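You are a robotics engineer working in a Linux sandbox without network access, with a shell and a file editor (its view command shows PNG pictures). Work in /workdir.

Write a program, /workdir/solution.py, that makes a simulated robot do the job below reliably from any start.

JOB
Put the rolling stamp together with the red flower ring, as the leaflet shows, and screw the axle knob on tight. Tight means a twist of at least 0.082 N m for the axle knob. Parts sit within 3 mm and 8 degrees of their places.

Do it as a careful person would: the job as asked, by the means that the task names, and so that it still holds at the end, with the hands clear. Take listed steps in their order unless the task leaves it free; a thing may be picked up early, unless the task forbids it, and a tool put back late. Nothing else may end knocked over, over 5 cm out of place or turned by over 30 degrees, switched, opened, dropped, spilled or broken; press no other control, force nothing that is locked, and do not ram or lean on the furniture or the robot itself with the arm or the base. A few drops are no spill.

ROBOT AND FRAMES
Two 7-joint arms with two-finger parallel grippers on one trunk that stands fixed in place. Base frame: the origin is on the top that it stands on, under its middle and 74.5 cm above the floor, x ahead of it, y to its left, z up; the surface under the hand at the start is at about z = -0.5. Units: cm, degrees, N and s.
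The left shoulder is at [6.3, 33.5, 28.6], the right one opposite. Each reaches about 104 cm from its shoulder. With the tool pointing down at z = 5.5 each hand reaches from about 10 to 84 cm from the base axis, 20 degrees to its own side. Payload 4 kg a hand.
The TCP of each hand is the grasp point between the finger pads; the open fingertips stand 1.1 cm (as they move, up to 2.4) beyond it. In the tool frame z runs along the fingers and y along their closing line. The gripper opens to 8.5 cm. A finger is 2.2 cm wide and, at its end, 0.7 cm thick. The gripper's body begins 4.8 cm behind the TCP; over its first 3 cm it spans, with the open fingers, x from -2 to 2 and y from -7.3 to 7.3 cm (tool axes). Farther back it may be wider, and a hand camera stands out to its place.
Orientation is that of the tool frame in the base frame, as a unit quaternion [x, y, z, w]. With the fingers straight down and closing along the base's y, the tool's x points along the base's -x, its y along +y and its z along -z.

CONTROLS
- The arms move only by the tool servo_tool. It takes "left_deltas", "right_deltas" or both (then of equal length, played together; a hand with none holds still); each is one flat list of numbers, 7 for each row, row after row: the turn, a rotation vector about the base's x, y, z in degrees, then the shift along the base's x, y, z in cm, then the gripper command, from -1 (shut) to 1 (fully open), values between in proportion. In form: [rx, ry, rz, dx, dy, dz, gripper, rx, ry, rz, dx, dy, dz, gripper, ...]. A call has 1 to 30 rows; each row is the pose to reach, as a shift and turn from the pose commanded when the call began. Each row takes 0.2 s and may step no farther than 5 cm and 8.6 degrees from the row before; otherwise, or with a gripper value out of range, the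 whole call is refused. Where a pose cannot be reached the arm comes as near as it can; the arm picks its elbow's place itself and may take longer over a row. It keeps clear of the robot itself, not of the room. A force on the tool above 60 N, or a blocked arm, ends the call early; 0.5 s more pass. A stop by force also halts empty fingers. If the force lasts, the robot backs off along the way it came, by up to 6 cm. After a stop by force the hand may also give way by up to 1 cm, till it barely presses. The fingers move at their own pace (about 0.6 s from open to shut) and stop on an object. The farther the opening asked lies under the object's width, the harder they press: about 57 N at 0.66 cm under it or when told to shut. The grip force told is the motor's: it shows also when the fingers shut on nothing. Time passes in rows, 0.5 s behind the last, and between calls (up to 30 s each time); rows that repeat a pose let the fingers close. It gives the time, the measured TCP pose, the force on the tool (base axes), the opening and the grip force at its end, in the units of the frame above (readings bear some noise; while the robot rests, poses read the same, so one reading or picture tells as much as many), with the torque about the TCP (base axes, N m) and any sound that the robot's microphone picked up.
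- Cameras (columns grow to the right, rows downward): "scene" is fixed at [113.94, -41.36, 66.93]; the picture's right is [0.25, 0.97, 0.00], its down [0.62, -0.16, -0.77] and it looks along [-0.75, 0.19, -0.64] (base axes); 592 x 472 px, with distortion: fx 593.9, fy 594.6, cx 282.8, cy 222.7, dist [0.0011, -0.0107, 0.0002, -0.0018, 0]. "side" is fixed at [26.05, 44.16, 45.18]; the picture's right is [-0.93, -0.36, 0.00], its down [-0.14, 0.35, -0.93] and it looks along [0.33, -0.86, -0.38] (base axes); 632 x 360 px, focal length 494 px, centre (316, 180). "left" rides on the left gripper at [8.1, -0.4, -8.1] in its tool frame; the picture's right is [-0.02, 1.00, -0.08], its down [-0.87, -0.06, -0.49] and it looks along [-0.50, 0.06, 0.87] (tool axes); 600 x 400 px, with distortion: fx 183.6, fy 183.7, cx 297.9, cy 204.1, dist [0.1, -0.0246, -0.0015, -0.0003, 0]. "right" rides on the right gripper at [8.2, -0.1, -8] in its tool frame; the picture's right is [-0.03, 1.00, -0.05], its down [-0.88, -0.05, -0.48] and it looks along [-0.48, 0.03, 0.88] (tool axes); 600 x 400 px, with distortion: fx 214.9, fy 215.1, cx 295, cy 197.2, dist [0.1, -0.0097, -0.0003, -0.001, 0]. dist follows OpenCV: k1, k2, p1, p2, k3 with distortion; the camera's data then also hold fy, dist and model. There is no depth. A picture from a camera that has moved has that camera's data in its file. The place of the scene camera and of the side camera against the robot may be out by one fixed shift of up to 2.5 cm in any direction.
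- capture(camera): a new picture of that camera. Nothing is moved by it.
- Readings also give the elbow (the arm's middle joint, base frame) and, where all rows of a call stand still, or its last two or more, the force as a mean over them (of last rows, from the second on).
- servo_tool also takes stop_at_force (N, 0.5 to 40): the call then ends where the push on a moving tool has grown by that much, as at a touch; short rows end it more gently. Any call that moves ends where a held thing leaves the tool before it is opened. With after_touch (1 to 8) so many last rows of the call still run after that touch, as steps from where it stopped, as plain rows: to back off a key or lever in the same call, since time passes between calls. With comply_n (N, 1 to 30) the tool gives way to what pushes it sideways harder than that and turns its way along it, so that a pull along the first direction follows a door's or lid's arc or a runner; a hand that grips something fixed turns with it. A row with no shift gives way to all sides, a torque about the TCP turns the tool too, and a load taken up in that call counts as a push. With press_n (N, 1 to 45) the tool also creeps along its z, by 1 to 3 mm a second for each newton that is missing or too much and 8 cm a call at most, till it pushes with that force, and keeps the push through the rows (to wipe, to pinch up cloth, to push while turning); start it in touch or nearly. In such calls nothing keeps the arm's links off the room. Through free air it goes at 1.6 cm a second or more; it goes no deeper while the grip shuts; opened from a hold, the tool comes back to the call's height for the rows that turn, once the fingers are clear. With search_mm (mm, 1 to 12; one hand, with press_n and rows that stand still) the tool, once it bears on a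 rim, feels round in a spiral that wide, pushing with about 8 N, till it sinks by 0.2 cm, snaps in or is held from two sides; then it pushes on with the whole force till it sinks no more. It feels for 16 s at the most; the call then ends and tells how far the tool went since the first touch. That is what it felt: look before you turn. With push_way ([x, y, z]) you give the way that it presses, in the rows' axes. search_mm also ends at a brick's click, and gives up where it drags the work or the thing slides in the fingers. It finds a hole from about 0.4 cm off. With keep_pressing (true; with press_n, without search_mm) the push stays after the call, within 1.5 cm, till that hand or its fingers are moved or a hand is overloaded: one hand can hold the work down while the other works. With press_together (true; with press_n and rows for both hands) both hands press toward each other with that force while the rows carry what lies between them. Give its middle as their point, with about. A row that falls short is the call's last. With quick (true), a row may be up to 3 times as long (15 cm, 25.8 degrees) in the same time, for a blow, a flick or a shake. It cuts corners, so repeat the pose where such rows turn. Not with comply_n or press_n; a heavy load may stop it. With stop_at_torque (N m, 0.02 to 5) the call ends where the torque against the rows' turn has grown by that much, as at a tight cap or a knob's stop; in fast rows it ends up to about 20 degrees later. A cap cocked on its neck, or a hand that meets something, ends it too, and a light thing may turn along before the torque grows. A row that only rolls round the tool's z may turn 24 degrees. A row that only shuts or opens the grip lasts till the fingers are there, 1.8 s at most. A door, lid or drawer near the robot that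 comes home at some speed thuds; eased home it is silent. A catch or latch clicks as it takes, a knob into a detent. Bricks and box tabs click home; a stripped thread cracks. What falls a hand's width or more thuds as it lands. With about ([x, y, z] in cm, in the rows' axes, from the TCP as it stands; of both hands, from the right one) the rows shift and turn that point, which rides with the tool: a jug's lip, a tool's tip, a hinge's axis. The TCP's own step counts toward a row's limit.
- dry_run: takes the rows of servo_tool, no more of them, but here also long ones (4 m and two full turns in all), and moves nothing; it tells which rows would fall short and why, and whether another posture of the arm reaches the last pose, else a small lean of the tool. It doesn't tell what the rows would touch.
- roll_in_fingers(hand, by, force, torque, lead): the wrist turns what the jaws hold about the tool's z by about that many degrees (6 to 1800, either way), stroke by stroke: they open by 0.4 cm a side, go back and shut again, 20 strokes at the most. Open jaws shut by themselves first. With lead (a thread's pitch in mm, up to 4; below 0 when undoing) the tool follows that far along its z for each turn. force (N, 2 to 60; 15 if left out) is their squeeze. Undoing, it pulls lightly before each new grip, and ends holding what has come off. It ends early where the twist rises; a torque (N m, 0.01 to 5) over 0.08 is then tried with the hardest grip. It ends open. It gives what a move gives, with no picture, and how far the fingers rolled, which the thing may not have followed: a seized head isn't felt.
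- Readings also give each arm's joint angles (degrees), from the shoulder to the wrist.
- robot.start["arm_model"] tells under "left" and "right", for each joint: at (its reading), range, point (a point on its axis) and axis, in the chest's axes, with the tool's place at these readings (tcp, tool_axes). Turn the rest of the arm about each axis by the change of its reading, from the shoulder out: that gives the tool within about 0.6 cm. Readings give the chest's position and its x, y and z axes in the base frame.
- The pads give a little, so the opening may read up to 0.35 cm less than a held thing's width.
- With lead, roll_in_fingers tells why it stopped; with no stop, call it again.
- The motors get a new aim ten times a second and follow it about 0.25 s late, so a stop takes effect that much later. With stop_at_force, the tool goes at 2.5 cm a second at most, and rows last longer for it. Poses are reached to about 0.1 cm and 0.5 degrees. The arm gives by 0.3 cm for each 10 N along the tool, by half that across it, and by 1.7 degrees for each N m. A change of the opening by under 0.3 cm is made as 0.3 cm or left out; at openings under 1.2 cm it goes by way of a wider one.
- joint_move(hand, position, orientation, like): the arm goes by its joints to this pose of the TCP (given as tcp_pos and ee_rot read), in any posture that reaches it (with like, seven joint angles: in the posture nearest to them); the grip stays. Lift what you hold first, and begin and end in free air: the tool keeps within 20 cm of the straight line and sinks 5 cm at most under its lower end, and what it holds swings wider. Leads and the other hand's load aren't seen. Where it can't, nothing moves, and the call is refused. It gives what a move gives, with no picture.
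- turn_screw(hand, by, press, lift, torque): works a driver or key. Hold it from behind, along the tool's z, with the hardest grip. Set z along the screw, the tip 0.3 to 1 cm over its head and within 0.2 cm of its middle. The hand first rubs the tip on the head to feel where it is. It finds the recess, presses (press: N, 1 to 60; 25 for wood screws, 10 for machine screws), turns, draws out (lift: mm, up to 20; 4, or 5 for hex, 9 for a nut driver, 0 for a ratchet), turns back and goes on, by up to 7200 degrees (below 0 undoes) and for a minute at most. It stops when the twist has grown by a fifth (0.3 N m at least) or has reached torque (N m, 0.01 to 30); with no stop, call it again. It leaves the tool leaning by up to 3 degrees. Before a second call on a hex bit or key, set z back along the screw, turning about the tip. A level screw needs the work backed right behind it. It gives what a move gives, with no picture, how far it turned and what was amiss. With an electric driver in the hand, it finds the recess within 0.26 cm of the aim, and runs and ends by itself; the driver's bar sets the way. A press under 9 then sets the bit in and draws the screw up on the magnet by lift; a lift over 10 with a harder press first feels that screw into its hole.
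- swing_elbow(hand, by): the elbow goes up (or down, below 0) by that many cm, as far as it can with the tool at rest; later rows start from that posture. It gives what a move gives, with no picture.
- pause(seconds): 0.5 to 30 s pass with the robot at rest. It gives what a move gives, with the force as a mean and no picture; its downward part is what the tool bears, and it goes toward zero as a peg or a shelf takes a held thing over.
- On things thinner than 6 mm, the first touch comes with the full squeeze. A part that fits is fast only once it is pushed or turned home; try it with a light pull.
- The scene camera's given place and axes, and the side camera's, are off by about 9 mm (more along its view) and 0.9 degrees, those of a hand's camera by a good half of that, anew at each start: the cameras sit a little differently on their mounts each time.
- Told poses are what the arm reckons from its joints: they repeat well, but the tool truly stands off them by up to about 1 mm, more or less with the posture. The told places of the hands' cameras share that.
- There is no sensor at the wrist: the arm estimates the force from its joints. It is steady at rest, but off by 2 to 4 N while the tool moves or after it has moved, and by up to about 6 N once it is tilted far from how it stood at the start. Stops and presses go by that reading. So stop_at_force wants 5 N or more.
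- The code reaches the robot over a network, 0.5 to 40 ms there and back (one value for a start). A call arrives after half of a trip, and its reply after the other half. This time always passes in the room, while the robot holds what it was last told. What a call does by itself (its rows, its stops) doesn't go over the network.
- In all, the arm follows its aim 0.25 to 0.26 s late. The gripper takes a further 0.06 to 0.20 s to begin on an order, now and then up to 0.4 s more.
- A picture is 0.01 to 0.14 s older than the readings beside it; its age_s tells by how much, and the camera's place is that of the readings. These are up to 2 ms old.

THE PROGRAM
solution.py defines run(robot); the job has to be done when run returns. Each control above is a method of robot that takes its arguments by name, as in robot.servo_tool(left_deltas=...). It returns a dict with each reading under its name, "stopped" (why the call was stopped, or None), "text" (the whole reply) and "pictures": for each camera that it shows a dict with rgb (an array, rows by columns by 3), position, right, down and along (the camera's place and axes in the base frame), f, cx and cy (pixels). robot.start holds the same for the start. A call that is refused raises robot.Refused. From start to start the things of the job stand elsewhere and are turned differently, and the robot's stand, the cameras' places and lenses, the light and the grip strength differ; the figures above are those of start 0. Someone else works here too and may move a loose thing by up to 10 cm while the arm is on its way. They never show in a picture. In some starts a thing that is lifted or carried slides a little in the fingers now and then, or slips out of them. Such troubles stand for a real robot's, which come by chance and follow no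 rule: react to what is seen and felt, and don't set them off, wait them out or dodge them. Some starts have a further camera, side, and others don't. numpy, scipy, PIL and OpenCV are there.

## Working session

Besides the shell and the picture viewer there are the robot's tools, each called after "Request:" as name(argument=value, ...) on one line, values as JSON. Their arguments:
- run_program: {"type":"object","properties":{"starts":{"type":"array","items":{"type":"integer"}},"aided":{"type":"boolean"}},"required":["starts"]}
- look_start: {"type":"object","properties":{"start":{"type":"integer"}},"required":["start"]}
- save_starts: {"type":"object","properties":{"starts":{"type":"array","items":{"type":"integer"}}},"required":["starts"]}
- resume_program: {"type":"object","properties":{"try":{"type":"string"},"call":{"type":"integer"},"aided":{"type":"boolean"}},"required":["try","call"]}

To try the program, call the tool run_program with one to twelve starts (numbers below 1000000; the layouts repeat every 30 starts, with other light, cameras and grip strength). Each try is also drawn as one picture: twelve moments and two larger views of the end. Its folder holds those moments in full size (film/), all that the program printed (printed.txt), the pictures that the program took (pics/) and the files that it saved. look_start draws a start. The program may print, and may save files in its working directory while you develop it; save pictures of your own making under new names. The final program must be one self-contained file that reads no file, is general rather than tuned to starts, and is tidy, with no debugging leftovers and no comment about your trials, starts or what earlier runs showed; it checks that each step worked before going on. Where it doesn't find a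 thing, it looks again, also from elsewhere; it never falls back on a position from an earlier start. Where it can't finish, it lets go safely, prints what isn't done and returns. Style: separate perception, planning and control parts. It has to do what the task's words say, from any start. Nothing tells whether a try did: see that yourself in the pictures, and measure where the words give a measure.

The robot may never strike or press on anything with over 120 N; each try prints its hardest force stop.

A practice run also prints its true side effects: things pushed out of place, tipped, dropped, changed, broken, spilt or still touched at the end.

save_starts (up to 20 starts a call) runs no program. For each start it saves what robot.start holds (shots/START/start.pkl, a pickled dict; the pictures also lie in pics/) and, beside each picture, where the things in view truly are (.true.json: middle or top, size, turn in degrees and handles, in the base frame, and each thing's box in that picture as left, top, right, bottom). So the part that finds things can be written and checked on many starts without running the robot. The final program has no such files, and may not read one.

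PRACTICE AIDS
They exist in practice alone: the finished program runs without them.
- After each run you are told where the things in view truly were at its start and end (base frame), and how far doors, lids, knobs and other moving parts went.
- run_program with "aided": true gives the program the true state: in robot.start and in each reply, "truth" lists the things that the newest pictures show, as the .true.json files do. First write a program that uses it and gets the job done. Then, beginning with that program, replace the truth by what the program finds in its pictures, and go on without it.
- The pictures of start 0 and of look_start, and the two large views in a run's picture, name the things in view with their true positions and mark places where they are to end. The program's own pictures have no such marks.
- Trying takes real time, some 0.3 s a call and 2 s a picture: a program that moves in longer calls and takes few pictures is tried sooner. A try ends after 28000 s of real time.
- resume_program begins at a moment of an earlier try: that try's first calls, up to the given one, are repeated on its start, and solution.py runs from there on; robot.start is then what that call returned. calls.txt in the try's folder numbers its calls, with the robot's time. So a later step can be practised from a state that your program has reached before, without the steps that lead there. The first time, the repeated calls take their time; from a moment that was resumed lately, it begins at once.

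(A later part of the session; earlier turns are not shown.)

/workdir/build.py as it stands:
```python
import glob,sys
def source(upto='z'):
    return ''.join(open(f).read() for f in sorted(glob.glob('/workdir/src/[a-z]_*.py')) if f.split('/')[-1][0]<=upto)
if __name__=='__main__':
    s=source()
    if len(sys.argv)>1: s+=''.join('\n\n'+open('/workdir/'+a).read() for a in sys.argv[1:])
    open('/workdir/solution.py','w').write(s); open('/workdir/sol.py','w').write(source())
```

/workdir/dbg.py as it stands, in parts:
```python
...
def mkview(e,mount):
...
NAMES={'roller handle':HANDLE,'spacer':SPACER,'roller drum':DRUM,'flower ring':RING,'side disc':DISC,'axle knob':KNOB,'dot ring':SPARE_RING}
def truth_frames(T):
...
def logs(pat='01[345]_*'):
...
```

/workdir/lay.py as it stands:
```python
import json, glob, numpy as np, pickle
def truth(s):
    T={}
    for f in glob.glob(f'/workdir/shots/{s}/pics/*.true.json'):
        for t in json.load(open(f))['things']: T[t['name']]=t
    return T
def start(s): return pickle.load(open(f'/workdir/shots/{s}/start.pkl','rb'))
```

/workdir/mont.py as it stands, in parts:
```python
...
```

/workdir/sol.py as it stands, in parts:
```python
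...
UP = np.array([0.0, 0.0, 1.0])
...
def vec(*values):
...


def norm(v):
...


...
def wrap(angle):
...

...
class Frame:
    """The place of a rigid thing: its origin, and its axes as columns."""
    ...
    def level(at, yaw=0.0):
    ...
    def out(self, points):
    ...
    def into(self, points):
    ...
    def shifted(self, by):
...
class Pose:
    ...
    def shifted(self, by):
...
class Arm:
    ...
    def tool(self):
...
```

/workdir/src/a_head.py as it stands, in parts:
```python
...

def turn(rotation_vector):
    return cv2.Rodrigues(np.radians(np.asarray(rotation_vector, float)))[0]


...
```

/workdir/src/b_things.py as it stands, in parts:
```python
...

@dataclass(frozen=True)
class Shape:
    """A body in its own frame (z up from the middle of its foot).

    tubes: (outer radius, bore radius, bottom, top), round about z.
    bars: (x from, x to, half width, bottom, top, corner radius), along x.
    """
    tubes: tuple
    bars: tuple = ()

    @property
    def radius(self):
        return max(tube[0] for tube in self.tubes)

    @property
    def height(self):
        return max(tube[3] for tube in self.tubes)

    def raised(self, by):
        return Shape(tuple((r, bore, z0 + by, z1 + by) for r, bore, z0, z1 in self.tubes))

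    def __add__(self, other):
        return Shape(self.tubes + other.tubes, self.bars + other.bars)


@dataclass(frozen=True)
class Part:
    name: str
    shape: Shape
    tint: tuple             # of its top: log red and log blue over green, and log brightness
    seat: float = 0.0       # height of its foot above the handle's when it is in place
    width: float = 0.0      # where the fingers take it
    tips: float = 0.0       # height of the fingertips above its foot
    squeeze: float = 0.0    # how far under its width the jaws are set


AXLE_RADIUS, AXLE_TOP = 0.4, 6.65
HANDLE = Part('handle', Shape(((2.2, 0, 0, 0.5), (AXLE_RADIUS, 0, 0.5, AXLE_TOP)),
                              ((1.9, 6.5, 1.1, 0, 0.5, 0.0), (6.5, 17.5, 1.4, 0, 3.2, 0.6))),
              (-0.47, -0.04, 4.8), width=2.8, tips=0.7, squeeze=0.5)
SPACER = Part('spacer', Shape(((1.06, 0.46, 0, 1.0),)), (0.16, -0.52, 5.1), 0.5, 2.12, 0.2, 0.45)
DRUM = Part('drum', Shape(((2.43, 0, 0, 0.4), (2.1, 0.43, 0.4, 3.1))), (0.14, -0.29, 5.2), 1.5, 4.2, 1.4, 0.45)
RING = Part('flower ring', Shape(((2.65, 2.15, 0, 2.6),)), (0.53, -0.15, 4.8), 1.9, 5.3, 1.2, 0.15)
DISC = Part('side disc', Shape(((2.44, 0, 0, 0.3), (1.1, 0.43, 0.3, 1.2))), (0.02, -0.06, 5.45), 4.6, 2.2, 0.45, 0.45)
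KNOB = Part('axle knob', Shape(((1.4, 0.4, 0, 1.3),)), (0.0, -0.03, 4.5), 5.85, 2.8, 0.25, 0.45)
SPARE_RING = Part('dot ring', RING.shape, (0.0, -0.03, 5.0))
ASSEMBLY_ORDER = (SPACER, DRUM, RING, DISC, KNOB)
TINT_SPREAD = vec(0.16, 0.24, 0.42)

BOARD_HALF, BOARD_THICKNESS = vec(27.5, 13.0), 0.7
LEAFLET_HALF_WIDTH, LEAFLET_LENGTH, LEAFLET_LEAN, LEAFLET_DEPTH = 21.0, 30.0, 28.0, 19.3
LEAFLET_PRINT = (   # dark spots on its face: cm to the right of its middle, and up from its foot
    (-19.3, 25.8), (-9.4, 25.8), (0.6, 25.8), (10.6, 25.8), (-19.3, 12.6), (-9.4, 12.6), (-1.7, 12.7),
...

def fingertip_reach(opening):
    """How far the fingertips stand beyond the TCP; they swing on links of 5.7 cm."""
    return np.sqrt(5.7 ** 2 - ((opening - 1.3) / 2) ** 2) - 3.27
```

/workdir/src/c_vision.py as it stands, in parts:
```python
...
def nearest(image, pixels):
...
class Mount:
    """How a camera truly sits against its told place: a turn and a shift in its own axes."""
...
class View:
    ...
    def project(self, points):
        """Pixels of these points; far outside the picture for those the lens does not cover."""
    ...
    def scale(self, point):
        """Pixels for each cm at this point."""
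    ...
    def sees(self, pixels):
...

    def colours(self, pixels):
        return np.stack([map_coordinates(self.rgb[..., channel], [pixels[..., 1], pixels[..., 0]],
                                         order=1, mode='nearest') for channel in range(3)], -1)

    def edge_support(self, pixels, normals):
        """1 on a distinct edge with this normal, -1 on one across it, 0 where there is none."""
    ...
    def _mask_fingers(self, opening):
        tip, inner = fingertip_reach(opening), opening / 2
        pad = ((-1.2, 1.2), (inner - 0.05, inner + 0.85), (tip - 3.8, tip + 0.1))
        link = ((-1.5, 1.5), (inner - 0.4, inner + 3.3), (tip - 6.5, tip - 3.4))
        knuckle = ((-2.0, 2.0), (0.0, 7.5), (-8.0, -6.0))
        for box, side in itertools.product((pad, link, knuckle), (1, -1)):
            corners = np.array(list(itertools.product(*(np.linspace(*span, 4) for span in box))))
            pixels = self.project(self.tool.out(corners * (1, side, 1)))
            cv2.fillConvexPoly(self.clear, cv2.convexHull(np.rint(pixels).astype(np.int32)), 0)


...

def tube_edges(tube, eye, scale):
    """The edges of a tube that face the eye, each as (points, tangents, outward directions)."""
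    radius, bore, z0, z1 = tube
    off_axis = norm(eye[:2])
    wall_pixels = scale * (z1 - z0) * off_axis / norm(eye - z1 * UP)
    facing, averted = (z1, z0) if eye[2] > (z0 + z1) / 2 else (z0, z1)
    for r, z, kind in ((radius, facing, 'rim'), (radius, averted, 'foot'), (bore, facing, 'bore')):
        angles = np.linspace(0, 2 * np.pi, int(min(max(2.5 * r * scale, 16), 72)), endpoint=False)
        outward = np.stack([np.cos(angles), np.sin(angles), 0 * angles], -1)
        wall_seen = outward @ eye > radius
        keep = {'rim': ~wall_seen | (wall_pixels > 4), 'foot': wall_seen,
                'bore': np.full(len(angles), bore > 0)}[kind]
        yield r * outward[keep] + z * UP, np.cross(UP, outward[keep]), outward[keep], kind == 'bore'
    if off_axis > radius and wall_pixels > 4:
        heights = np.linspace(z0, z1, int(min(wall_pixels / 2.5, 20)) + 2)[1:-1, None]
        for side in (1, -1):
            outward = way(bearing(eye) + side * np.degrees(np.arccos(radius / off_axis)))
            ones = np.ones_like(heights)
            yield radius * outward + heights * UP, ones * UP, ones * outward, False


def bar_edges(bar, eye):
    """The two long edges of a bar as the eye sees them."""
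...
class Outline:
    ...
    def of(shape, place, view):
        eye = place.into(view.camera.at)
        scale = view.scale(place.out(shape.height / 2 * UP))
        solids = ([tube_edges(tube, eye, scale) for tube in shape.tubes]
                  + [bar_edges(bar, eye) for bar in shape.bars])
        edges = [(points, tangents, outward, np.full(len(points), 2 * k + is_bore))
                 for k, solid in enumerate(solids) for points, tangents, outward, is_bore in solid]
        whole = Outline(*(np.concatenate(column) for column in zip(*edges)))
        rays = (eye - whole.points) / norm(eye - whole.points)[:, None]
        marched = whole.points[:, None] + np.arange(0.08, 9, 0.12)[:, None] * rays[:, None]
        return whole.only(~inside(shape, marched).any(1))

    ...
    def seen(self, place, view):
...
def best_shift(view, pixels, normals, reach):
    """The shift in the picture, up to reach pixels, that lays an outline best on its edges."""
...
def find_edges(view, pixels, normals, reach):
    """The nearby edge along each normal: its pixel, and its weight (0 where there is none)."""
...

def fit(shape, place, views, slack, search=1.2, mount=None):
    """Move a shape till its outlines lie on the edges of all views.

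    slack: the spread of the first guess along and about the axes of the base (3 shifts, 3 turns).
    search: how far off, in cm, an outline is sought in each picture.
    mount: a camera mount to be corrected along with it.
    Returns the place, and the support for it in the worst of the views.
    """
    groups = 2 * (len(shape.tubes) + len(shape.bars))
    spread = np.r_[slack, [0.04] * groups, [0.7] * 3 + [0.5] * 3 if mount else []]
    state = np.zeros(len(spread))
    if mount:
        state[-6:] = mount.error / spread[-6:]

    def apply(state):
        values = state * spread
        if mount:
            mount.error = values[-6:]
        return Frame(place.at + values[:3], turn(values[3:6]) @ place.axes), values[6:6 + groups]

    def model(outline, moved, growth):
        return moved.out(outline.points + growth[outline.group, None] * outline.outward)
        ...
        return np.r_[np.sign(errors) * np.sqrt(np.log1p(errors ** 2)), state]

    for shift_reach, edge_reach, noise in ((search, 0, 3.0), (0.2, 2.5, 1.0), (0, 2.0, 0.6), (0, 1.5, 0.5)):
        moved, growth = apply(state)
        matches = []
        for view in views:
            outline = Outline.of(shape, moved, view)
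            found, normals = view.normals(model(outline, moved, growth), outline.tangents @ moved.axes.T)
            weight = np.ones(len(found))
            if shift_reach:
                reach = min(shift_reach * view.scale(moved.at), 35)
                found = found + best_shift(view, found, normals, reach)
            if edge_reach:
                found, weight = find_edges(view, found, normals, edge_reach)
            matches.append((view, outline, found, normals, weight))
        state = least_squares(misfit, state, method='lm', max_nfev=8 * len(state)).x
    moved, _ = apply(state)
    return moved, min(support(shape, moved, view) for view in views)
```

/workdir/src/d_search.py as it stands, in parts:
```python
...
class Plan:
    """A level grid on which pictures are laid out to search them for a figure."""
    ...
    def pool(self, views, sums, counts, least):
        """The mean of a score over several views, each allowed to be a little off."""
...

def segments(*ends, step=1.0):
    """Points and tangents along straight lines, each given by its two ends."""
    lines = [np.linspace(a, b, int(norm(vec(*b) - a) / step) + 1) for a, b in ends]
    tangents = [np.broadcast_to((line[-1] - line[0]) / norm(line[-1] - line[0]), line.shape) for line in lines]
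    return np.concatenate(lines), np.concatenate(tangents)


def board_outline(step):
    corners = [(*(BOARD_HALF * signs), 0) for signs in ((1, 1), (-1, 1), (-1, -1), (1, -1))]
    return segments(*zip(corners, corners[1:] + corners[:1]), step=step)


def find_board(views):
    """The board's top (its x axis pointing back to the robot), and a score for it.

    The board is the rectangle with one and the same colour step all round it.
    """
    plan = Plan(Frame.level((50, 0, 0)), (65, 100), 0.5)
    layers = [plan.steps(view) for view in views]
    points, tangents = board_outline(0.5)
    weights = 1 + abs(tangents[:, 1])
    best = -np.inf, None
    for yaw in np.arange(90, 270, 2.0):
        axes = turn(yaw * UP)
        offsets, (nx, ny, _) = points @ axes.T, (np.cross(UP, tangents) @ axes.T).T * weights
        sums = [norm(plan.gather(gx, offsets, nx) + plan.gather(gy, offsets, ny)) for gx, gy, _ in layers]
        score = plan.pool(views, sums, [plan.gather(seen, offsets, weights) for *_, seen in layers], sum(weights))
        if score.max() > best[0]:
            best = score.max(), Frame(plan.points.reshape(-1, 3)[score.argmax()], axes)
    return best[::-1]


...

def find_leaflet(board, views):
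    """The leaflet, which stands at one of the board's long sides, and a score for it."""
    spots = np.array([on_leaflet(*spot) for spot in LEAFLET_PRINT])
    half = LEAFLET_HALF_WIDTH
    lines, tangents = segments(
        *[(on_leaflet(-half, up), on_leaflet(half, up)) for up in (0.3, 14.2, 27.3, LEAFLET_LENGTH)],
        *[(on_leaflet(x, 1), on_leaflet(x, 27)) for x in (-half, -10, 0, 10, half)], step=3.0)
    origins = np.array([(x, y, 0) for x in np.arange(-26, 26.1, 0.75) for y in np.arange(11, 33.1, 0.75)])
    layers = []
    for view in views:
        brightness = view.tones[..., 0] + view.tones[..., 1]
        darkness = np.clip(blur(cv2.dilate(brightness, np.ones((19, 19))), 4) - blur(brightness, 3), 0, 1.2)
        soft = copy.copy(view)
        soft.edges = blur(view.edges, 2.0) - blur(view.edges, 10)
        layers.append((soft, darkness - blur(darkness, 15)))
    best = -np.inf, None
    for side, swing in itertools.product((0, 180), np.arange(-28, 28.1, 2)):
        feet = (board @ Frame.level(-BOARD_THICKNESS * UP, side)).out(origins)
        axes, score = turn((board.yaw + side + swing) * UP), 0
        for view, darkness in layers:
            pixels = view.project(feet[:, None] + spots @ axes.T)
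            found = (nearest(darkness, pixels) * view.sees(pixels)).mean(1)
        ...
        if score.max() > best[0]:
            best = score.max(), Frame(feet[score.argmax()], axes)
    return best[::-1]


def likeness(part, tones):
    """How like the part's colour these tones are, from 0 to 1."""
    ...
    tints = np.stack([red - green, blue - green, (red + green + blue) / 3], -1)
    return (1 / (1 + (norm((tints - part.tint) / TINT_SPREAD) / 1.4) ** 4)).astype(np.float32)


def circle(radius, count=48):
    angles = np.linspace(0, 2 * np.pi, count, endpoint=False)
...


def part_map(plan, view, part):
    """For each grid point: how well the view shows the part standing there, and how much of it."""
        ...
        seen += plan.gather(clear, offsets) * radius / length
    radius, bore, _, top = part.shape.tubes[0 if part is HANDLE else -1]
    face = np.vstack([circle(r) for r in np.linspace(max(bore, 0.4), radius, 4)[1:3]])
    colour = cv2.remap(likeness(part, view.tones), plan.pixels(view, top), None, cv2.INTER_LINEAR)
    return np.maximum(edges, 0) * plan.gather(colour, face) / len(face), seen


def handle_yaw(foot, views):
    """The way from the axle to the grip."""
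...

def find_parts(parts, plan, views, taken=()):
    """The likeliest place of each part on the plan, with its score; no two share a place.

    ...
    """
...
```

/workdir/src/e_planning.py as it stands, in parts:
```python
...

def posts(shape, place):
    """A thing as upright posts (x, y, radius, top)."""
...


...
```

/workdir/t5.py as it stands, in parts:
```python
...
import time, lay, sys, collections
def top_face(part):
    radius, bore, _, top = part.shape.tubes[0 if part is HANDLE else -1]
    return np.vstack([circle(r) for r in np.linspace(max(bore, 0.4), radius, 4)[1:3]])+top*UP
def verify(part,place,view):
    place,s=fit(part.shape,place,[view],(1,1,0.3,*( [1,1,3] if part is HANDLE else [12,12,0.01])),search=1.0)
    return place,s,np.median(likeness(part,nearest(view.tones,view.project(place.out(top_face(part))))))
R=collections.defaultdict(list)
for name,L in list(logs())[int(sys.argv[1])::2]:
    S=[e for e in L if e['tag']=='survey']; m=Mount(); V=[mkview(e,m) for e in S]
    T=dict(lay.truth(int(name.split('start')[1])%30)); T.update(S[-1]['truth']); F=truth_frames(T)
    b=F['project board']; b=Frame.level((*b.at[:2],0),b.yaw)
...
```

```bash
cd /workdir && python - <<'EOF'
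s=open('src/b_things.py').read()
s=s.replace('''    bars: (x from, x to, half width, bottom, top, corner radius), along x.
    """
    tubes: tuple
    bars: tuple = ()
''','''    bars: (x from, x to, half width, bottom, top, corner radius), along x.
    sheets: (half length, half width) of a flat top at z = 0.
    """
    tubes: tuple = ()
    bars: tuple = ()
    sheets: tuple = ()
''')
s=s.replace("return max(tube[3] for tube in self.tubes)","return max((tube[3] for tube in self.tubes), default=0.0)")
s=s.replace("BOARD_HALF, BOARD_THICKNESS = vec(27.5, 13.0), 0.7\n","BOARD_HALF, BOARD_THICKNESS = vec(27.5, 13.0), 0.7\nBOARD = Shape(sheets=(tuple(BOARD_HALF),))\n")
open('src/b_things.py','w').write(s)
d=open('src/d_search.py').read()
i=d.index('def segments'); j=d.index('def find_board')
seg=d[i:j]; d=d[:i]+d[j:]
d=d.replace("board_outline(0.5)","rectangle(BOARD_HALF, 0.5)")
open('src/d_search.py','w').write(d)
seg=seg.replace("def board_outline(step):","def rectangle(half, step):").replace("(*(BOARD_HALF * signs), 0)","(*(vec(*half) * signs), 0)")
s=open('src/c_vision.py').read()
s=s.replace("def tube_edges(",seg+"def tube_edges(")
s=s.replace('''@dataclass
class Outline:''','''def sheet_edges(half, eye):
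    """The edges of a flat top whose side faces are hidden from the eye."""
    points, tangents = rectangle(half, 1.0)
    outward = np.cross(tangents, UP)
    keep = ((eye - points) * outward).sum(1) < 0
    yield points[keep], tangents[keep], outward[keep], False


@dataclass
class Outline:''')
s=s.replace('''                  + [bar_edges(bar, eye) for bar in shape.bars])''','''                  + [bar_edges(bar, eye) for bar in shape.bars]
                  + [sheet_edges(half, eye) for half in shape.sheets])''')
s=s.replace("groups = 2 * (len(shape.tubes) + len(shape.bars))","groups = 2 * len(shape.tubes + shape.bars + shape.sheets)")
s=s.replace("            weight = np.ones(len(found))\n","            weight = view.sees(found)\n")
open('src/c_vision.py','w').write(s)
EOF
python build.py dev_collect.py; cat > t6.py <<'EOF'
from dbg import *
import time, lay, sys
np.set_printoptions(precision=2,suppress=True,linewidth=170,sign=' ')
for name,L in list(logs())[int(sys.argv[1])::2]:
    S=[e for e in L if e['tag']=='survey']; C=[e for e in L if e['tag'].startswith('cal')]
    T=dict(lay.truth(int(name.split('start')[1])%30)); T.update(S[-1]['truth']); F=truth_frames(T)
    if 'project board' not in S[-1]['truth']: continue
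    b=F['project board']; b0=Frame.level(b.at+(0.7,-0.6,-b.at[2]),b.yaw+0.8)
    m=Mount(); V=[mkview(e,m) for e in S+C[::2]]
    t=time.time(); pl,s=fit(BOARD,b0,V,(1.5,1.5,1,0.05,0.05,1.5),search=2.0,mount=m); t=time.time()-t
    n=C[0]['tag'][4:]; m2=Mount(); V2=[mkview(e,m2) for e in C]; f=truth_frames(C[-1]['truth'])[n]
    p2,s2=fit(NAMES[n].shape,f,V2,(1,1,1,0.05,0.05,3),mount=m2)
    print(name[9:],'board',pl.at-b.at,'%.2f'%wrap(pl.yaw-b.yaw),m.error,'%.1fs'%t,'\n   ',n[-5:],p2.at-f.at,'    ',m2.error-m.error,'%.2f'%s2)
EOF
export OMP_NUM_THREADS=1 OPENBLAS_NUM_THREADS=1; time (python t6.py 0 >/tmp/o0 & python t6.py 1 > /tmp/o1; wait); cat /tmp/o0 /tmp/o1
```

```text
0 board [-0.03  0.09  0.  ] -0.05 [ 0.34 -0.02  0.07  0.03 -0.05  0.1 ] 0.5s 
    andle [ 0.04  0.1  -0.07]      [-0.03  0.04  0.1  -0.   -0.02  0.02] 0.60
31 board [ 0.09  0.05 -0.  ] -0.10 [-0.13 -0.11  0.05  0.34 -0.37 -0.87] 0.7s 
     disc [-0.01  0.07 -0.1 ]      [-0.03  0.08  0.03 -0.02 -0.06  0.16] 0.68
35 board [ 0.24  0.05 -0.04] -0.00 [-0.06 -0.33  0.03 -0.28  0.18 -0.52] 0.8s 
     ring [-0.    0.01 -0.01]      [ 0.13  0.29 -0.13 -0.11  0.11 -0.04] 0.86
37 board [-0.    0.09 -0.19] 0.02 [-0.1   0.14  0.36  0.48 -0.25 -0.49] 0.8s 
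     ring [ 0.01  0.03 -0.07]      [-0.19  0.   -0.01  0.02 -0.05 -0.17] 0.85
39 board [ 0.08  0.   -0.25] -0.38 [ 0.55  0.19 -0.16 -0.14 -0.44  0.09] 0.6s 
     knob [ 0.01 -0.03 -0.04]      [-0.17  0.09  0.   -0.06  0.05 -0.18] 0.66
41 board [-0.03  0.   -0.01] 0.13 [-0.5  -0.02  0.31  0.01 -0.19 -0.06] 0.6s 
     disc [ 0.02  0.03 -0.04]      [-0.01  0.02  0.09 -0.01 -0.02 -0.01] 0.67
43 board [-0.12 -0.05  0.  ] 0.22 [ 0.73  0.45  0.44  0.27  0.01 -0.33] 0.8s 
    andle [-0.03  0.05 -0.01]      [ 0.06 -0.37  0.09  0.25 -0.16 -0.18] 0.68
45 board [ 0.1  -0.18 -0.04] 0.18 [ 0.36  0.72  0.08 -0.21  0.07 -0.83] 0.6s 
     drum [-0.01 -0.06 -0.1 ]      [ 0.14  0.18 -0.01 -0.04 -0.02  0.08] 0.55
48 board [-0.08  0.01  0.14] 0.25 [-0.22 -0.12 -0.34 -0.49 -0.11 -0.99] 1.1s 
    andle [-0.06 -0.1  -0.06]      [ 0.05  0.05 -0.01 -0.02 -0.03  0.1 ] 0.63
50 board [ 0.03  0.06 -0.09] -0.12 [-0.14  0.18 -0.41  0.02 -0.35  0.01] 0.5s 
     disc [ 0.09  0.12  0.52]      [ 0.81 -0.35 -0.09  0.13  0.16  0.23] 0.47
52 board [-0.03  0.69 -1.3 ] 1.22 [ 0.4  -0.33 -0.67 -0.4  -0.16  0.62] 0.7s 
     disc [-0.02  0.01 -0.11]      [-0.33  0.33  0.7   0.1   0.03 -1.69] 0.68
54 board [ 0.14 -0.03  0.51] -0.23 [-0.07  0.17 -0.23  0.38 -0.48 -0.48] 1.1s 
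     ring [-0.05 -0.06 -0.08]      [-0.03  0.09 -0.   -0.07 -0.24  0.51] 0.86
3 board [-0.18  0.17  0.08] 0.05 [-0.47  0.25 -0.32 -0.38 -0.41 -0.65] 0.9s 
    andle [ 0.01  0.04 -0.07]      [ 0.48 -0.2   0.32  0.31  0.04 -0.37] 0.62
34 board [ 0.15 -0.01 -0.  ] 0.37 [ 0.1  -0.17 -0.03 -0.14 -0.4  -0.25] 0.6s 
    andle [ 0.12 -0.1   0.06]      [-0.14 -0.05  0.02  0.06 -0.   -0.06] 0.69
36 board [ 0.12 -0.01 -0.13] 0.40 [-0.24 -0.41 -0.42  0.21 -0.24  0.22] 0.4s 
     ring [ 0.07  0.02 -0.03]      [ 0.12 -0.   -0.   -0.09  0.11 -0.06] 0.87
38 board [ 0.07 -0.15  0.1 ] -0.55 [-0.2   0.02 -0.56 -0.06 -0.08  0.04] 0.7s 
     disc [ 0.04 -0.1   0.28]      [ 0.15  0.03  0.03 -0.03  0.11 -0.14] 0.62
40 board [ 0.26 -0.9   0.89] -1.10 [ 0.69 -0.39  1.59  0.56  0.23 -0.33] 0.5s 
     drum [ 0.04 -0.03  0.08]      [-0.68  0.7  -1.35 -0.73 -0.6   1.1 ] 0.57
42 board [-0.01  0.07 -0.02] -0.21 [-0.23  0.29 -0.02  0.45 -0.37 -0.38] 0.4s 
    andle [-0.09 -0.02 -0.06]      [ 0.03 -0.24 -0.01  0.08 -0.02  0.02] 0.61
44 board [ 0.01 -0.02 -0.06] -0.09 [ 0.04  0.04  0.22  0.2   0.8   0.77] 0.5s 
    andle [ 0.01 -0.06 -0.03]      [-0.06  0.07  0.07 -0.03  0.01 -0.05] 0.59
46 board [ 0.01 -0.02  0.08] -0.47 [ 0.17  0.27 -0.57  0.16 -0.06  0.09] 0.8s 
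     disc [-0.09  0.11  0.83]      [-0.   -0.15 -0.01  0.05 -0.03 -0.03] 0.47
49 board [-0.04  0.01 -0.06] 0.43 [ 0.58  0.05 -0.43 -0.25 -0.    0.26] 0.7s 
     ring [-0.12  0.06 -0.09]      [-0.03  0.02  0.04 -0.09  0.02  0.03] 0.83
51 board [ 0.02 -0.04  0.01] -0.32 [-0.04  0.39 -0.01  0.21 -0.44 -0.36] 0.9s 
     ring [-0.01 -0.04  0.03]      [ 0.11  0.06  0.04 -0.04  0.04 -0.04] 0.89
53 board [ 0.08 -0.    1.46] 0.29 [-0.01  0.32  0.07  0.39  0.29 -0.78] 0.8s 
    andle [ 0.05 -0.03  0.09]      [-0.15  0.12  0.25 -0.14 -0.57  1.28] 0.64
55 board [ 0.03 -0.03  0.17] 0.30 [ 0.21  0.33  0.    0.13  0.29 -0.38] 0.6s 
     knob [ 0.05 -0.09 -0.12]      [-0.1  -0.02 -0.    0.11 -0.38  0.05] 0.63
real	0m21.426s
user	0m39.980s
sys	0m1.279s
```

```bash
cd /workdir && python - <<'EOF'
s=open('src/c_vision.py').read()
i=s.index('def fit(')
s=s[:i]+'''def match(shape, place, view, search):
    """The shift in pixels that lays a shape's outline on the picture's edges, and its support there.

    The support is None where the picture does not show enough of the outline.
    """
    pixels, normals = Outline.of(shape, place, view).seen(place, view)
    if view.sees(pixels).mean() < 0.7:
        return np.zeros(2), None
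    shift = best_shift(view, pixels, normals, min(search * view.scale(place.at), 35))
    found, weight = find_edges(view, pixels + shift, normals, 2.0)
    gaps = ((found - pixels - shift) * normals).sum(1)
    shift = shift + np.linalg.lstsq(weight[:, None] * normals, weight * gaps, rcond=1e-3)[0]
    return shift, view.edge_support(pixels + shift, normals)[view.sees(pixels + shift)].mean()


def calibrate(mount, places, views, search):
    """Correct a camera's mount till its views agree on where the parts stand; returns their places."""
    marks = []
    for (k, (part, place)), view in itertools.product(enumerate(places.items()), views):
        shift, borne_out = match(part.shape, place, view, search)
        if (borne_out or 0) > 0.45:
            middle = place.out((4, 0, 1.5) if part is HANDLE else part.shape.height * 0.75 * UP)
            marks.append((k, view, middle, view.project(middle) + shift))

    def misfit(state):
        mount.error, moves = state[:6], state[6:].reshape(-1, 3)
        errors = np.ravel([view.project(middle + moves[k]) - pixel for k, view, middle, pixel in marks]) / 0.5
        return np.r_[errors, state[:6] / 0.6, moves.ravel()]

    state = np.r_[mount.error, np.zeros(3 * len(places))]
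    for loss in ('soft_l1', 'cauchy'):
        state = least_squares(misfit, state, loss=loss, f_scale=1.5, max_nfev=25).x
    mount.error = state[:6]
    return {part: place.shifted(move) for (part, place), move in zip(places.items(), state[6:].reshape(-1, 3))}


'''+s[i:]
s=s.replace('''def fit(shape, place, views, slack, search=1.2, mount=None):''','''def fit(shape, place, views, slack, search=1.2):''')
s=s.replace('''    mount: a camera mount to be corrected along with it.\n''','')
s=s.replace('''    spread = np.r_[slack, [0.04] * groups, [0.7] * 3 + [0.5] * 3 if mount else []]
    state = np.zeros(len(spread))
    if mount:
        state[-6:] = mount.error / spread[-6:]
''','''    spread = np.r_[slack, [0.04] * groups]
    state = np.zeros(len(spread))
''')
s=s.replace('''        if mount:
            mount.error = values[-6:]
''','')
s=s.replace("values[6:6 + groups]","values[6:]")
open('src/c_vision.py','w').write(s)
EOF
python build.py dev_collect.py; cat > t6.py <<'EOF'
from dbg import *
import time, lay, sys
np.set_printoptions(precision=2,suppress=True,linewidth=170,sign=' ')
rng=np.random.default_rng(0)
for name,L in list(logs())[int(sys.argv[1])::2]:
    S=[e for e in L if e['tag']=='survey']; C=[e for e in L if e['tag'].startswith('cal')]
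    T=dict(lay.truth(int(name.split('start')[1])%30)); T.update(S[-1]['truth']); F=truth_frames(T)
    b=F['project board']; b0=Frame.level(b.at+(0.7,-0.6,-b.at[2]),b.yaw+0.8)
    m=Mount(); V=[mkview(e,m) for e in S+C[::2]]
    t=time.time()
    P={p:Frame.level(F[n].at*(1,1,0)+np.r_[rng.normal(0,0.4,2),0],F[n].yaw+1) for n,p in NAMES.items()}
    P=calibrate(m,P,V,1.8); e1=m.error.copy()
    P=calibrate(m,P,V,0.5); t=time.time()-t
    E=np.array([P[p].at-F[n].at for n,p in NAMES.items()])
    z=np.median([p.at[2] for p in P.values()])
    pl,s=fit(BOARD,Frame.level((*b0.at[:2],z),b0.yaw),V,(1.5,1.5,0.01,0.01,0.01,1.5),search=1.6)
    print(name[9:],'err med',np.median(E,0),'xy',norm(E[:,:2]),m.error,'%.2f'%abs(e1-m.error).max(),'board',pl.at-b.at,'%.2f'%wrap(pl.yaw-b.yaw),'%.1fs'%t)
EOF
export OMP_NUM_THREADS=1 OPENBLAS_NUM_THREADS=1; time (python t6.py 0 >/tmp/o0 & python t6.py 1 > /tmp/o1; wait); cat /tmp/o0 /tmp/o1
```

```text
0 err med [ 0.02  0.04 -0.05] xy [ 0.14  0.03  0.02  0.05  0.09  0.06  0.05] [ 0.4  -0.08  0.1   0.07 -0.05  0.13] 0.06 board [-0.01  0.09 -0.05] -0.07 1.1s
31 err med [-0.02  0.05 -0.14] xy [ 0.1   0.09  0.27  0.02  0.09  0.07  0.03] [-0.03 -0.06 -0.01  0.32 -0.4  -0.65] 0.17 board [ 0.06  0.09 -0.16] -0.05 1.0s
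35 err med [ 0.    0.02 -0.08] xy [ 0.12  0.05  0.05  0.02  0.06  0.04  0.06] [ 0.17 -0.07 -0.1  -0.38  0.3  -0.48] 0.04 board [ 0.03  0.   -0.08] 0.03 1.0s
37 err med [ 0.01  0.02 -0.11] xy [ 0.07  0.23  0.04  0.03  0.03  0.02  0.09] [-0.12  0.02  0.36  0.56 -0.26 -0.58] 0.16 board [-0.01  0.06 -0.12] -0.02 1.0s
39 err med [ 0.03 -0.04 -0.06] xy [ 0.11  0.04  0.06  0.03  0.03  0.04  0.06] [ 0.57  0.29 -0.14 -0.2  -0.34 -0.09] 0.08 board [ 0.08  0.01 -0.05] -0.37 0.9s
41 err med [ 0.02  0.03  0.04] xy [ 0.07  0.05  0.02  0.05  0.04  0.06  0.05] [-0.45 -0.01  0.34  0.02 -0.17 -0.12] 0.07 board [-0.01 -0.    0.02] 0.12 0.7s
43 err med [-0.03 -0.01 -0.14] xy [ 0.08  0.12  0.04  0.04  0.02  0.09  0.03] [ 0.82  0.03  0.52  0.55 -0.21 -0.39] 0.05 board [-0.05  0.07 -0.14] 0.22 1.1s
45 err med [-0.03 -0.04 -0.14] xy [ 0.05  0.02  0.05  0.04  0.08  0.15  0.03] [ 0.4   0.66  0.04 -0.17  0.04 -0.8 ] 0.11 board [-0.08  0.03 -0.09] 0.21 0.8s
48 err med [-0.08 -0.05 -0.02] xy [ 0.13  0.13  0.24  0.01  0.03  0.1   0.17] [-0.23 -0.13 -0.37 -0.47 -0.15 -0.91] 0.04 board [-0.12 -0.01  0.02] 0.18 1.2s
50 err med [ 0.07  0.03 -0.13] xy [ 0.05  0.1   0.06  0.1   0.19  0.04  0.08] [-0.21  0.19 -0.41  0.01 -0.43  0.05] 0.04 board [ 0.03  0.07 -0.15] -0.10 1.1s
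52 err med [-0.01  0.07 -0.19] xy [ 0.23  0.07  0.08  0.12  0.05  0.09  0.08] [ 0.09 -0.08 -0.07 -0.25 -0.19 -0.85] 0.11 board [ 0.02  0.12 -0.29] 0.51 0.7s
54 err med [-0.07 -0.04 -0.04] xy [ 0.1   0.06  0.28  0.07  0.09  0.07  0.09] [-0.11  0.26 -0.26  0.31 -0.7   0.  ] 0.20 board [-0.08 -0.03 -0.02] -0.23 0.9s
3 err med [-0.01 -0.   -0.05] xy [ 0.12  0.03  0.04  0.05  0.03  0.06  0.05] [-0.02  0.07 -0.01 -0.08 -0.37 -1.01] 0.14 board [-0.04  0.01 -0.07] -0.47 1.2s
34 err med [ 0.09 -0.08  0.03] xy [ 0.1   0.15  0.14  0.17  0.11  0.09  0.14] [-0.08 -0.14  0.03 -0.1  -0.44 -0.23] 0.07 board [ 0.11 -0.1   0.04] 0.44 1.0s
36 err med [ 0.03 -0.    0.01] xy [ 0.02  0.02  0.03  0.07  0.07  0.09  0.43] [-0.3  -0.36 -0.41  0.11 -0.16  0.11] 0.12 board [ 0.06  0.02  0.03] 0.41 0.9s
38 err med [ 0.02 -0.1   0.11] xy [ 0.05  0.13  0.17  0.14  0.11  0.13  0.09] [-0.27  0.07 -0.56 -0.08 -0.1   0.06] 0.04 board [ 0.08 -0.19  0.1 ] -0.57 1.0s
40 err med [ 0.02 -0.02  0.07] xy [ 0.06  0.06  0.03  0.02  0.08  0.1   0.04] [-0.11  0.21  0.18 -0.13 -0.38  0.77] 0.21 board [ 0.09 -0.03  0.08] 0.03 0.6s
42 err med [-0.03  0.04 -0.06] xy [ 0.15  0.07  0.05  0.05  0.06  0.05  0.03] [-0.17  0.21  0.    0.48 -0.38 -0.35] 0.02 board [-0.03  0.07 -0.08] -0.24 1.1s
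44 err med [ 0.03  0.02 -0.08] xy [ 0.04  0.06  0.74  0.08  0.07  0.04  0.08] [-0.13  0.04  0.28  0.23  0.69  0.74] 0.25 board [ 0.03 -0.07 -0.06] -0.13 0.8s
46 err med [-0.07 -0.01  0.2 ] xy [ 0.11  0.07  0.06  0.1   0.09  0.09  0.05] [ 0.21  0.22 -0.57  0.2   0.07  0.03] 0.11 board [-0.05 -0.04  0.19] -0.49 0.8s
49 err med [-0.08  0.04 -0.04] xy [ 0.13  0.07  0.1   0.14  0.1   0.12  0.08] [ 0.53  0.06 -0.41 -0.31  0.02  0.28] 0.05 board [-0.1   0.07 -0.03] 0.42 1.0s
51 err med [-0.02 -0.01 -0.02] xy [ 0.08  0.02  0.1   0.04  0.06  0.05  0.01] [ 0.    0.43 -0.03  0.19 -0.42 -0.4 ] 0.05 board [ 0.03 -0.05 -0.  ] -0.32 1.2s
53 err med [ 0.09 -0.    0.14] xy [ 0.09  0.08  0.1   0.13  0.15  0.09  0.12] [-0.03  0.25  0.13  0.31 -0.23  0.47] 0.10 board [ 0.13  0.06  0.12] 0.20 1.1s
55 err med [ 0.02 -0.07 -0.06] xy [ 0.13  0.08  0.11  0.03  0.06  0.1   0.12] [ 0.26  0.32 -0.08  0.25 -0.   -0.39] 0.03 board [ 0.03 -0.04 -0.05] 0.37 1.1s
real	0m18.488s
user	0m35.188s
sys	0m0.630s
```

```bash
cd /workdir && python - <<'EOF'
import json,glob
from dbg import *
import lay
print(open(glob.glob('shots/7/pics/*scene.true.json')[0]).read()[:1200])
for s in range(30):
    F=truth_frames(lay.truth(s)); b=F['project board']; T=lay.truth(s)
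    out=[]
    for n,p in NAMES.items():
        if n not in F: continue
        q=b.into(F[n].at); ins=(BOARD_HALF-abs(q[:2])).min()
        if ins<p.shape.radius: out.append('%s in %.1f z %.1f'%(n,ins,q[2]))
        if p is HANDLE:
            q=b.into(F[n].out((17.5,0,0))); ins=(BOARD_HALF-abs(q[:2])).min()
            if ins<1: out.append('grip end in %.1f'%ins)
    print(s,out)
EOF
```

```text
{"time_s": 0.0, "things": [{"name": "roller handle", "centre": [52.0, 30.1, 3.6], "size": [19.7, 4.4, 6.7], "yaw": 21.0, "tilt": 0, "foot_top_z": [0.3, 6.9], "box": [231, 253, 322, 365]}, {"name": "spacer", "centre": [79.0, 21.2, 0.1], "size": [2.2, 2.1, 1.0], "yaw": 81.0, "tilt": 0, "foot_top_z": [-0.4, 0.6], "box": [60, 364, 79, 383]}, {"name": "roller drum", "centre": [30.1, 22.7, 1.8], "size": [4.9, 4.9, 3.1], "yaw": 10.0, "tilt": 0, "foot_top_z": [0.3, 3.4], "box": [346, 216, 376, 248]}, {"name": "flower ring", "centre": [51.3, 39.4, 1.6], "size": [5.3, 5.3, 2.6], "yaw": 116.0, "tilt": 0, "foot_top_z": [0.3, 2.9], "box": [305, 329, 347, 372]}, {"name": "side disc", "centre": [32.5, 14.1, 0.9], "size": [4.9, 4.9, 1.2], "yaw": 170.0, "tilt": 0, "foot_top_z": [0.3, 1.5], "box": [303, 212, 331, 228]}, {"name": "axle knob", "centre": [67.3, 37.8, 0.9], "size": [2.8, 2.8, 1.3], "yaw": 178.0, "tilt": 0, "foot_top_z": [0.3, 1.6], "box": [201, 394, 226, 418]}, {"name": "rolling stamp leaflet", "centre": [59.2, -1.7, 12.8], "size": [42.0, 19.3, 26.5], "yaw": -165.0, "tilt": 0, "foot_top_z": [-0.4, 26.1], "box": [-2, 41, 260, 333]}, {"name": "project board", "centre": [51.8, 31.2, -0.1],
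0 ['side disc in 0.5 z 0.0']
1 ['spacer in -0.8 z -0.8', 'roller drum in 0.2 z 0.0', 'axle knob in 0.1 z 0.0']
2 ['roller handle in -3.9 z 0.0', 'side disc in 0.8 z 0.0']
3 ['spacer in 0.8 z 0.0', 'flower ring in 0.2 z 0.0']
4 ['roller handle in 2.0 z 0.0']
5 []
6 ['flower ring in 2.6 z 0.0']
7 ['spacer in -5.3 z -0.7']
8 ['roller handle in -1.9 z 0.0', 'roller drum in 1.7 z 0.0', 'flower ring in 1.0 z 0.0']
9 ['roller drum in 1.7 z 0.0', 'side disc in 1.6 z 0.0']
10 ['grip end in -0.1', 'roller drum in 0.7 z 0.0', 'flower ring in 2.4 z 0.0', 'side disc in 2.0 z 0.0']
11 ['roller handle in -1.5 z 0.0', 'spacer in 0.8 z 0.0', 'flower ring in 0.7 z 0.0', 'side disc in 0.7 z 0.0', 'axle knob in 0.7 z 0.0']
12 ['roller drum in 0.9 z 0.0']
13 ['roller handle in 0.8 z 0.0', 'flower ring in 1.7 z 0.0']
14 ['roller handle in 1.9 z 0.0', 'side disc in 1.3 z 0.0', 'axle knob in 0.7 z 0.0']
15 ['roller drum in 0.3 z 0.0', 'axle knob in 0.8 z 0.0']
16 ['side disc in -0.3 z -0.9']Traceback (most recent call last):
  File "<stdin>", line 6, in <module>
KeyError: 'project board'
```

```bash
cd /workdir && python - <<'EOF'
s=open('src/b_things.py').read()
s=s.replace("tint: tuple             # of its top: log red and log blue over green, and log brightness",
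            "tint: tuple             # of its top: log red and log blue over green, log brightness, their spread")
for a,b in (("(-0.47, -0.04, 4.8)","(-0.47, -0.04, 4.8, 1.1)"),("(0.16, -0.52, 5.1)","(0.16, -0.58, 5.0, 1.4)"),("(0.14, -0.29, 5.2)","(0.14, -0.29, 5.2, 0.9)"),
            ("(0.53, -0.15, 4.8)","(0.53, -0.15, 4.8, 1.1)"),("(0.02, -0.06, 5.45)","(0.02, -0.06, 5.45, 0.9)"),("(0.0, -0.03, 4.5)","(0.0, -0.03, 4.5, 0.9)"),("(0.0, -0.03, 5.0)","(0.0, -0.03, 5.0, 0.9)")):
    assert a in s; s=s.replace(a,b)
s=s.replace("0.5, 2.12, 0.2, 0.45","0.5, 2.12, 0.27, 0.45").replace("5.85, 2.8, 0.25, 0.45","5.85, 2.8, 0.3, 0.45").replace("4.6, 2.2, 0.45, 0.45","4.6, 2.2, 0.5, 0.45")
s=s.replace("TINT_SPREAD = vec(0.16, 0.24, 0.42)","LOOSE_THINGS = (HANDLE, SPARE_RING, *ASSEMBLY_ORDER)\nTINT_SPREAD = vec(0.22, 0.33, 0.58)")
s=s.replace('''        return Shape(self.tubes + other.tubes, self.bars + other.bars)
''','''        return Shape(self.tubes + other.tubes, self.bars + other.bars)

    def rim_points(self):
        """Points round the outside of its tubes and bars."""
        return np.vstack([circle(r, 12) + z * UP for r, _, *heights in self.tubes for z in heights]
                         + [list(itertools.product(np.linspace(x0, x1, 7), (-half, half), (z0, z1)))
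                            for x0, x1, half, z0, z1, _ in self.bars])
''')
open('src/b_things.py','w').write(s)

d=open('src/d_search.py').read()
i=d.index('def circle('); j=d.index('def part_map')
circ=d[i:j]; d=d[:i]+d[j:]
a=open('src/a_head.py').read()
a=a.replace("def turn(rotation_vector)",circ+"def turn(rotation_vector)")
open('src/a_head.py','w').write(a)
d=d.replace("(norm((tints - part.tint) / TINT_SPREAD) / 1.4) ** 4","(norm((tints - part.tint[:3]) / TINT_SPREAD) / part.tint[3]) ** 4")
d=d.replace('''    radius, bore, _, top = part.shape.tubes[0 if part is HANDLE else -1]
    face = np.vstack([circle(r) for r in np.linspace(max(bore, 0.4), radius, 4)[1:3]])
    colour = cv2.remap(likeness(part, view.tones), plan.pixels(view, top), None, cv2.INTER_LINEAR)
''','''    face = top_face(part)
    colour = cv2.remap(likeness(part, view.tones), plan.pixels(view, face[0, 2]), None, cv2.INTER_LINEAR)
''')
d=d.replace('''def part_map(''','''def top_face(part):
    radius, bore, _, top = part.shape.tubes[0 if part is HANDLE else -1]
    return np.vstack([circle(r) for r in np.linspace(max(bore, AXLE_RADIUS), radius, 4)[1:3]]) + top * UP


def colour_match(part, place, view):
    return np.median(likeness(part, nearest(view.tones, view.project(place.out(top_face(part))))))


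def part_map(''')
d=d.replace('''def find_leaflet(board, views):
    """The leaflet, which stands at one of the board's long sides, and a score for it."""''','''def find_leaflet(board, views):
    """The leaflet, which stands at one of the board's long sides."""''')
d=d.replace('''            best = score.max(), Frame(feet[score.argmax()], axes)
    return best[::-1]''','''            best = score.max(), Frame(feet[score.argmax()], axes)
    return best[1]''')
i=d.index('def find_parts')
d=d[:i]+'''class Scene:
    """What is known of the table and of the things on it."""

    def __init__(self, board, leaflet):
        self.board, self.leaflet = board, leaflet
        self.places = {}        # of the handle and of the parts that lie about
        self.stacked = []       # the parts on the axle, from the bottom up

    def shape(self, part):
        """A part's shape; the handle's includes what has been put on it."""
        return sum((p.shape.raised(p.seat) for p in self.stacked if part is HANDLE), part.shape)

    def inset(self, points):
        """How far inside the board's edge these points lie."""
        return (BOARD_HALF - abs(self.board.into(points)[..., :2])).min(-1)

    def ground(self, points, margin=0.0):
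        return self.board.at[2] - BOARD_THICKNESS * (self.inset(points) < -margin)

    def posts(self, *left_out):
        return [post for part, place in self.places.items() if part not in left_out
                for post in posts(self.shape(part), place)]

    def search(self, parts, plan, views):
        """The likeliest place of each part on the plan, with its score; no two things share a place."""
        scores = {}
        for part in parts:
            mark = part
            if part is HANDLE and self.stacked:
                mark = replace(self.stacked[-1], shape=self.stacked[-1].shape.raised(self.stacked[-1].seat))
            scores[part] = plan.pool(views, *zip(*(part_map(plan, view, mark) for view in views)), least=0.5)
            scores[part][self.behind_leaflet(plan.points)] = 0
        found, taken = {}, self.posts(*parts)
        while scores:
            for part, (x, y, radius, _) in itertools.product(scores, taken):
                scores[part][norm(plan.points[..., :2] - (x, y)) < radius + part.shape.radius - 1.0] = 0
            part = max(scores, key=lambda part: scores[part].max())
            score = scores.pop(part)
            foot = plan.points.reshape(-1, 3)[score.argmax()]
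            place = Frame.level(foot, handle_yaw(foot, views) if part is HANDLE else 0.0)
            found[part], taken = (place, score.max()), posts(part.shape, place)
        return found

    def behind_leaflet(self, points):
        x, y, _ = np.moveaxis(self.leaflet.into(points), -1, 0)
        return (y > 0.5) & (abs(x) < LEAFLET_HALF_WIDTH + y)

    def settle(self, part, place, views, search=1.2):
        """A part's place as the views show it near there, or None if they don't bear it out."""
        shape = self.shape(part)
        shown = [view for view in views if match(shape, place, view, 0.0)[1] is not None]
        if not shown:
            return None
        lean = 0.01 if part is HANDLE or self.inset(place.at) > 2.0 else 10.0
        place, borne_out = fit(shape, place, shown, (1, 1, 0.3, lean, lean, 3 if part is HANDLE else 0.01), search)
        covered = part is HANDLE and self.stacked
        alike = covered or max(colour_match(part, place, view) for view in shown) > 0.3
        return place if alike and borne_out > 0.45 else None

    def track(self, view):
        """Notice which things have been moved, as far as this view shows them."""
        for part, place in self.places.items():
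            _, borne_out = match(self.shape(part), place, view, 0.5)
            if borne_out is not None and borne_out < 0.3 and view.scale(place.at) > 6:
                guess, score = self.search([part], Plan(Frame.level(place.at), (12, 12), 0.15), [view])[part]
                self.places[part] = score > 0.2 and self.settle(part, guess, [view]) or place
'''
p=open('src/e_planning.py').read()
i=p.index('def posts('); j=p.index('@dataclass\nclass Obstacles')
po=p[i:j]; p=p[:i]+p[j:]
open('src/e_planning.py','w').write(p)
b=open('src/b_things.py').read()
b=b.replace("def fingertip_reach",po+"def fingertip_reach")
open('src/b_things.py','w').write(b)
open('src/d_search.py','w').write(d)

v=open('src/c_vision.py').read()
v=v.replace('''    def colours(self, pixels):''','''    def hide(self, points):
        """Leave out of all searches what lies within these points."""
        cv2.fillConvexPoly(self.clear, cv2.convexHull(np.rint(self.project(points)).astype(np.int32)), 0)

    def colours(self, pixels):''')
v=v.replace('''            pixels = self.project(self.tool.out(corners * (1, side, 1)))
            cv2.fillConvexPoly(self.clear, cv2.convexHull(np.rint(pixels).astype(np.int32)), 0)
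''','''            self.hide(self.tool.out(corners * (1, side, 1)))
''')
open('src/c_vision.py','w').write(v)
EOF
python build.py dev_collect.py; python -c "import sol"
```

```text
(no output)
```

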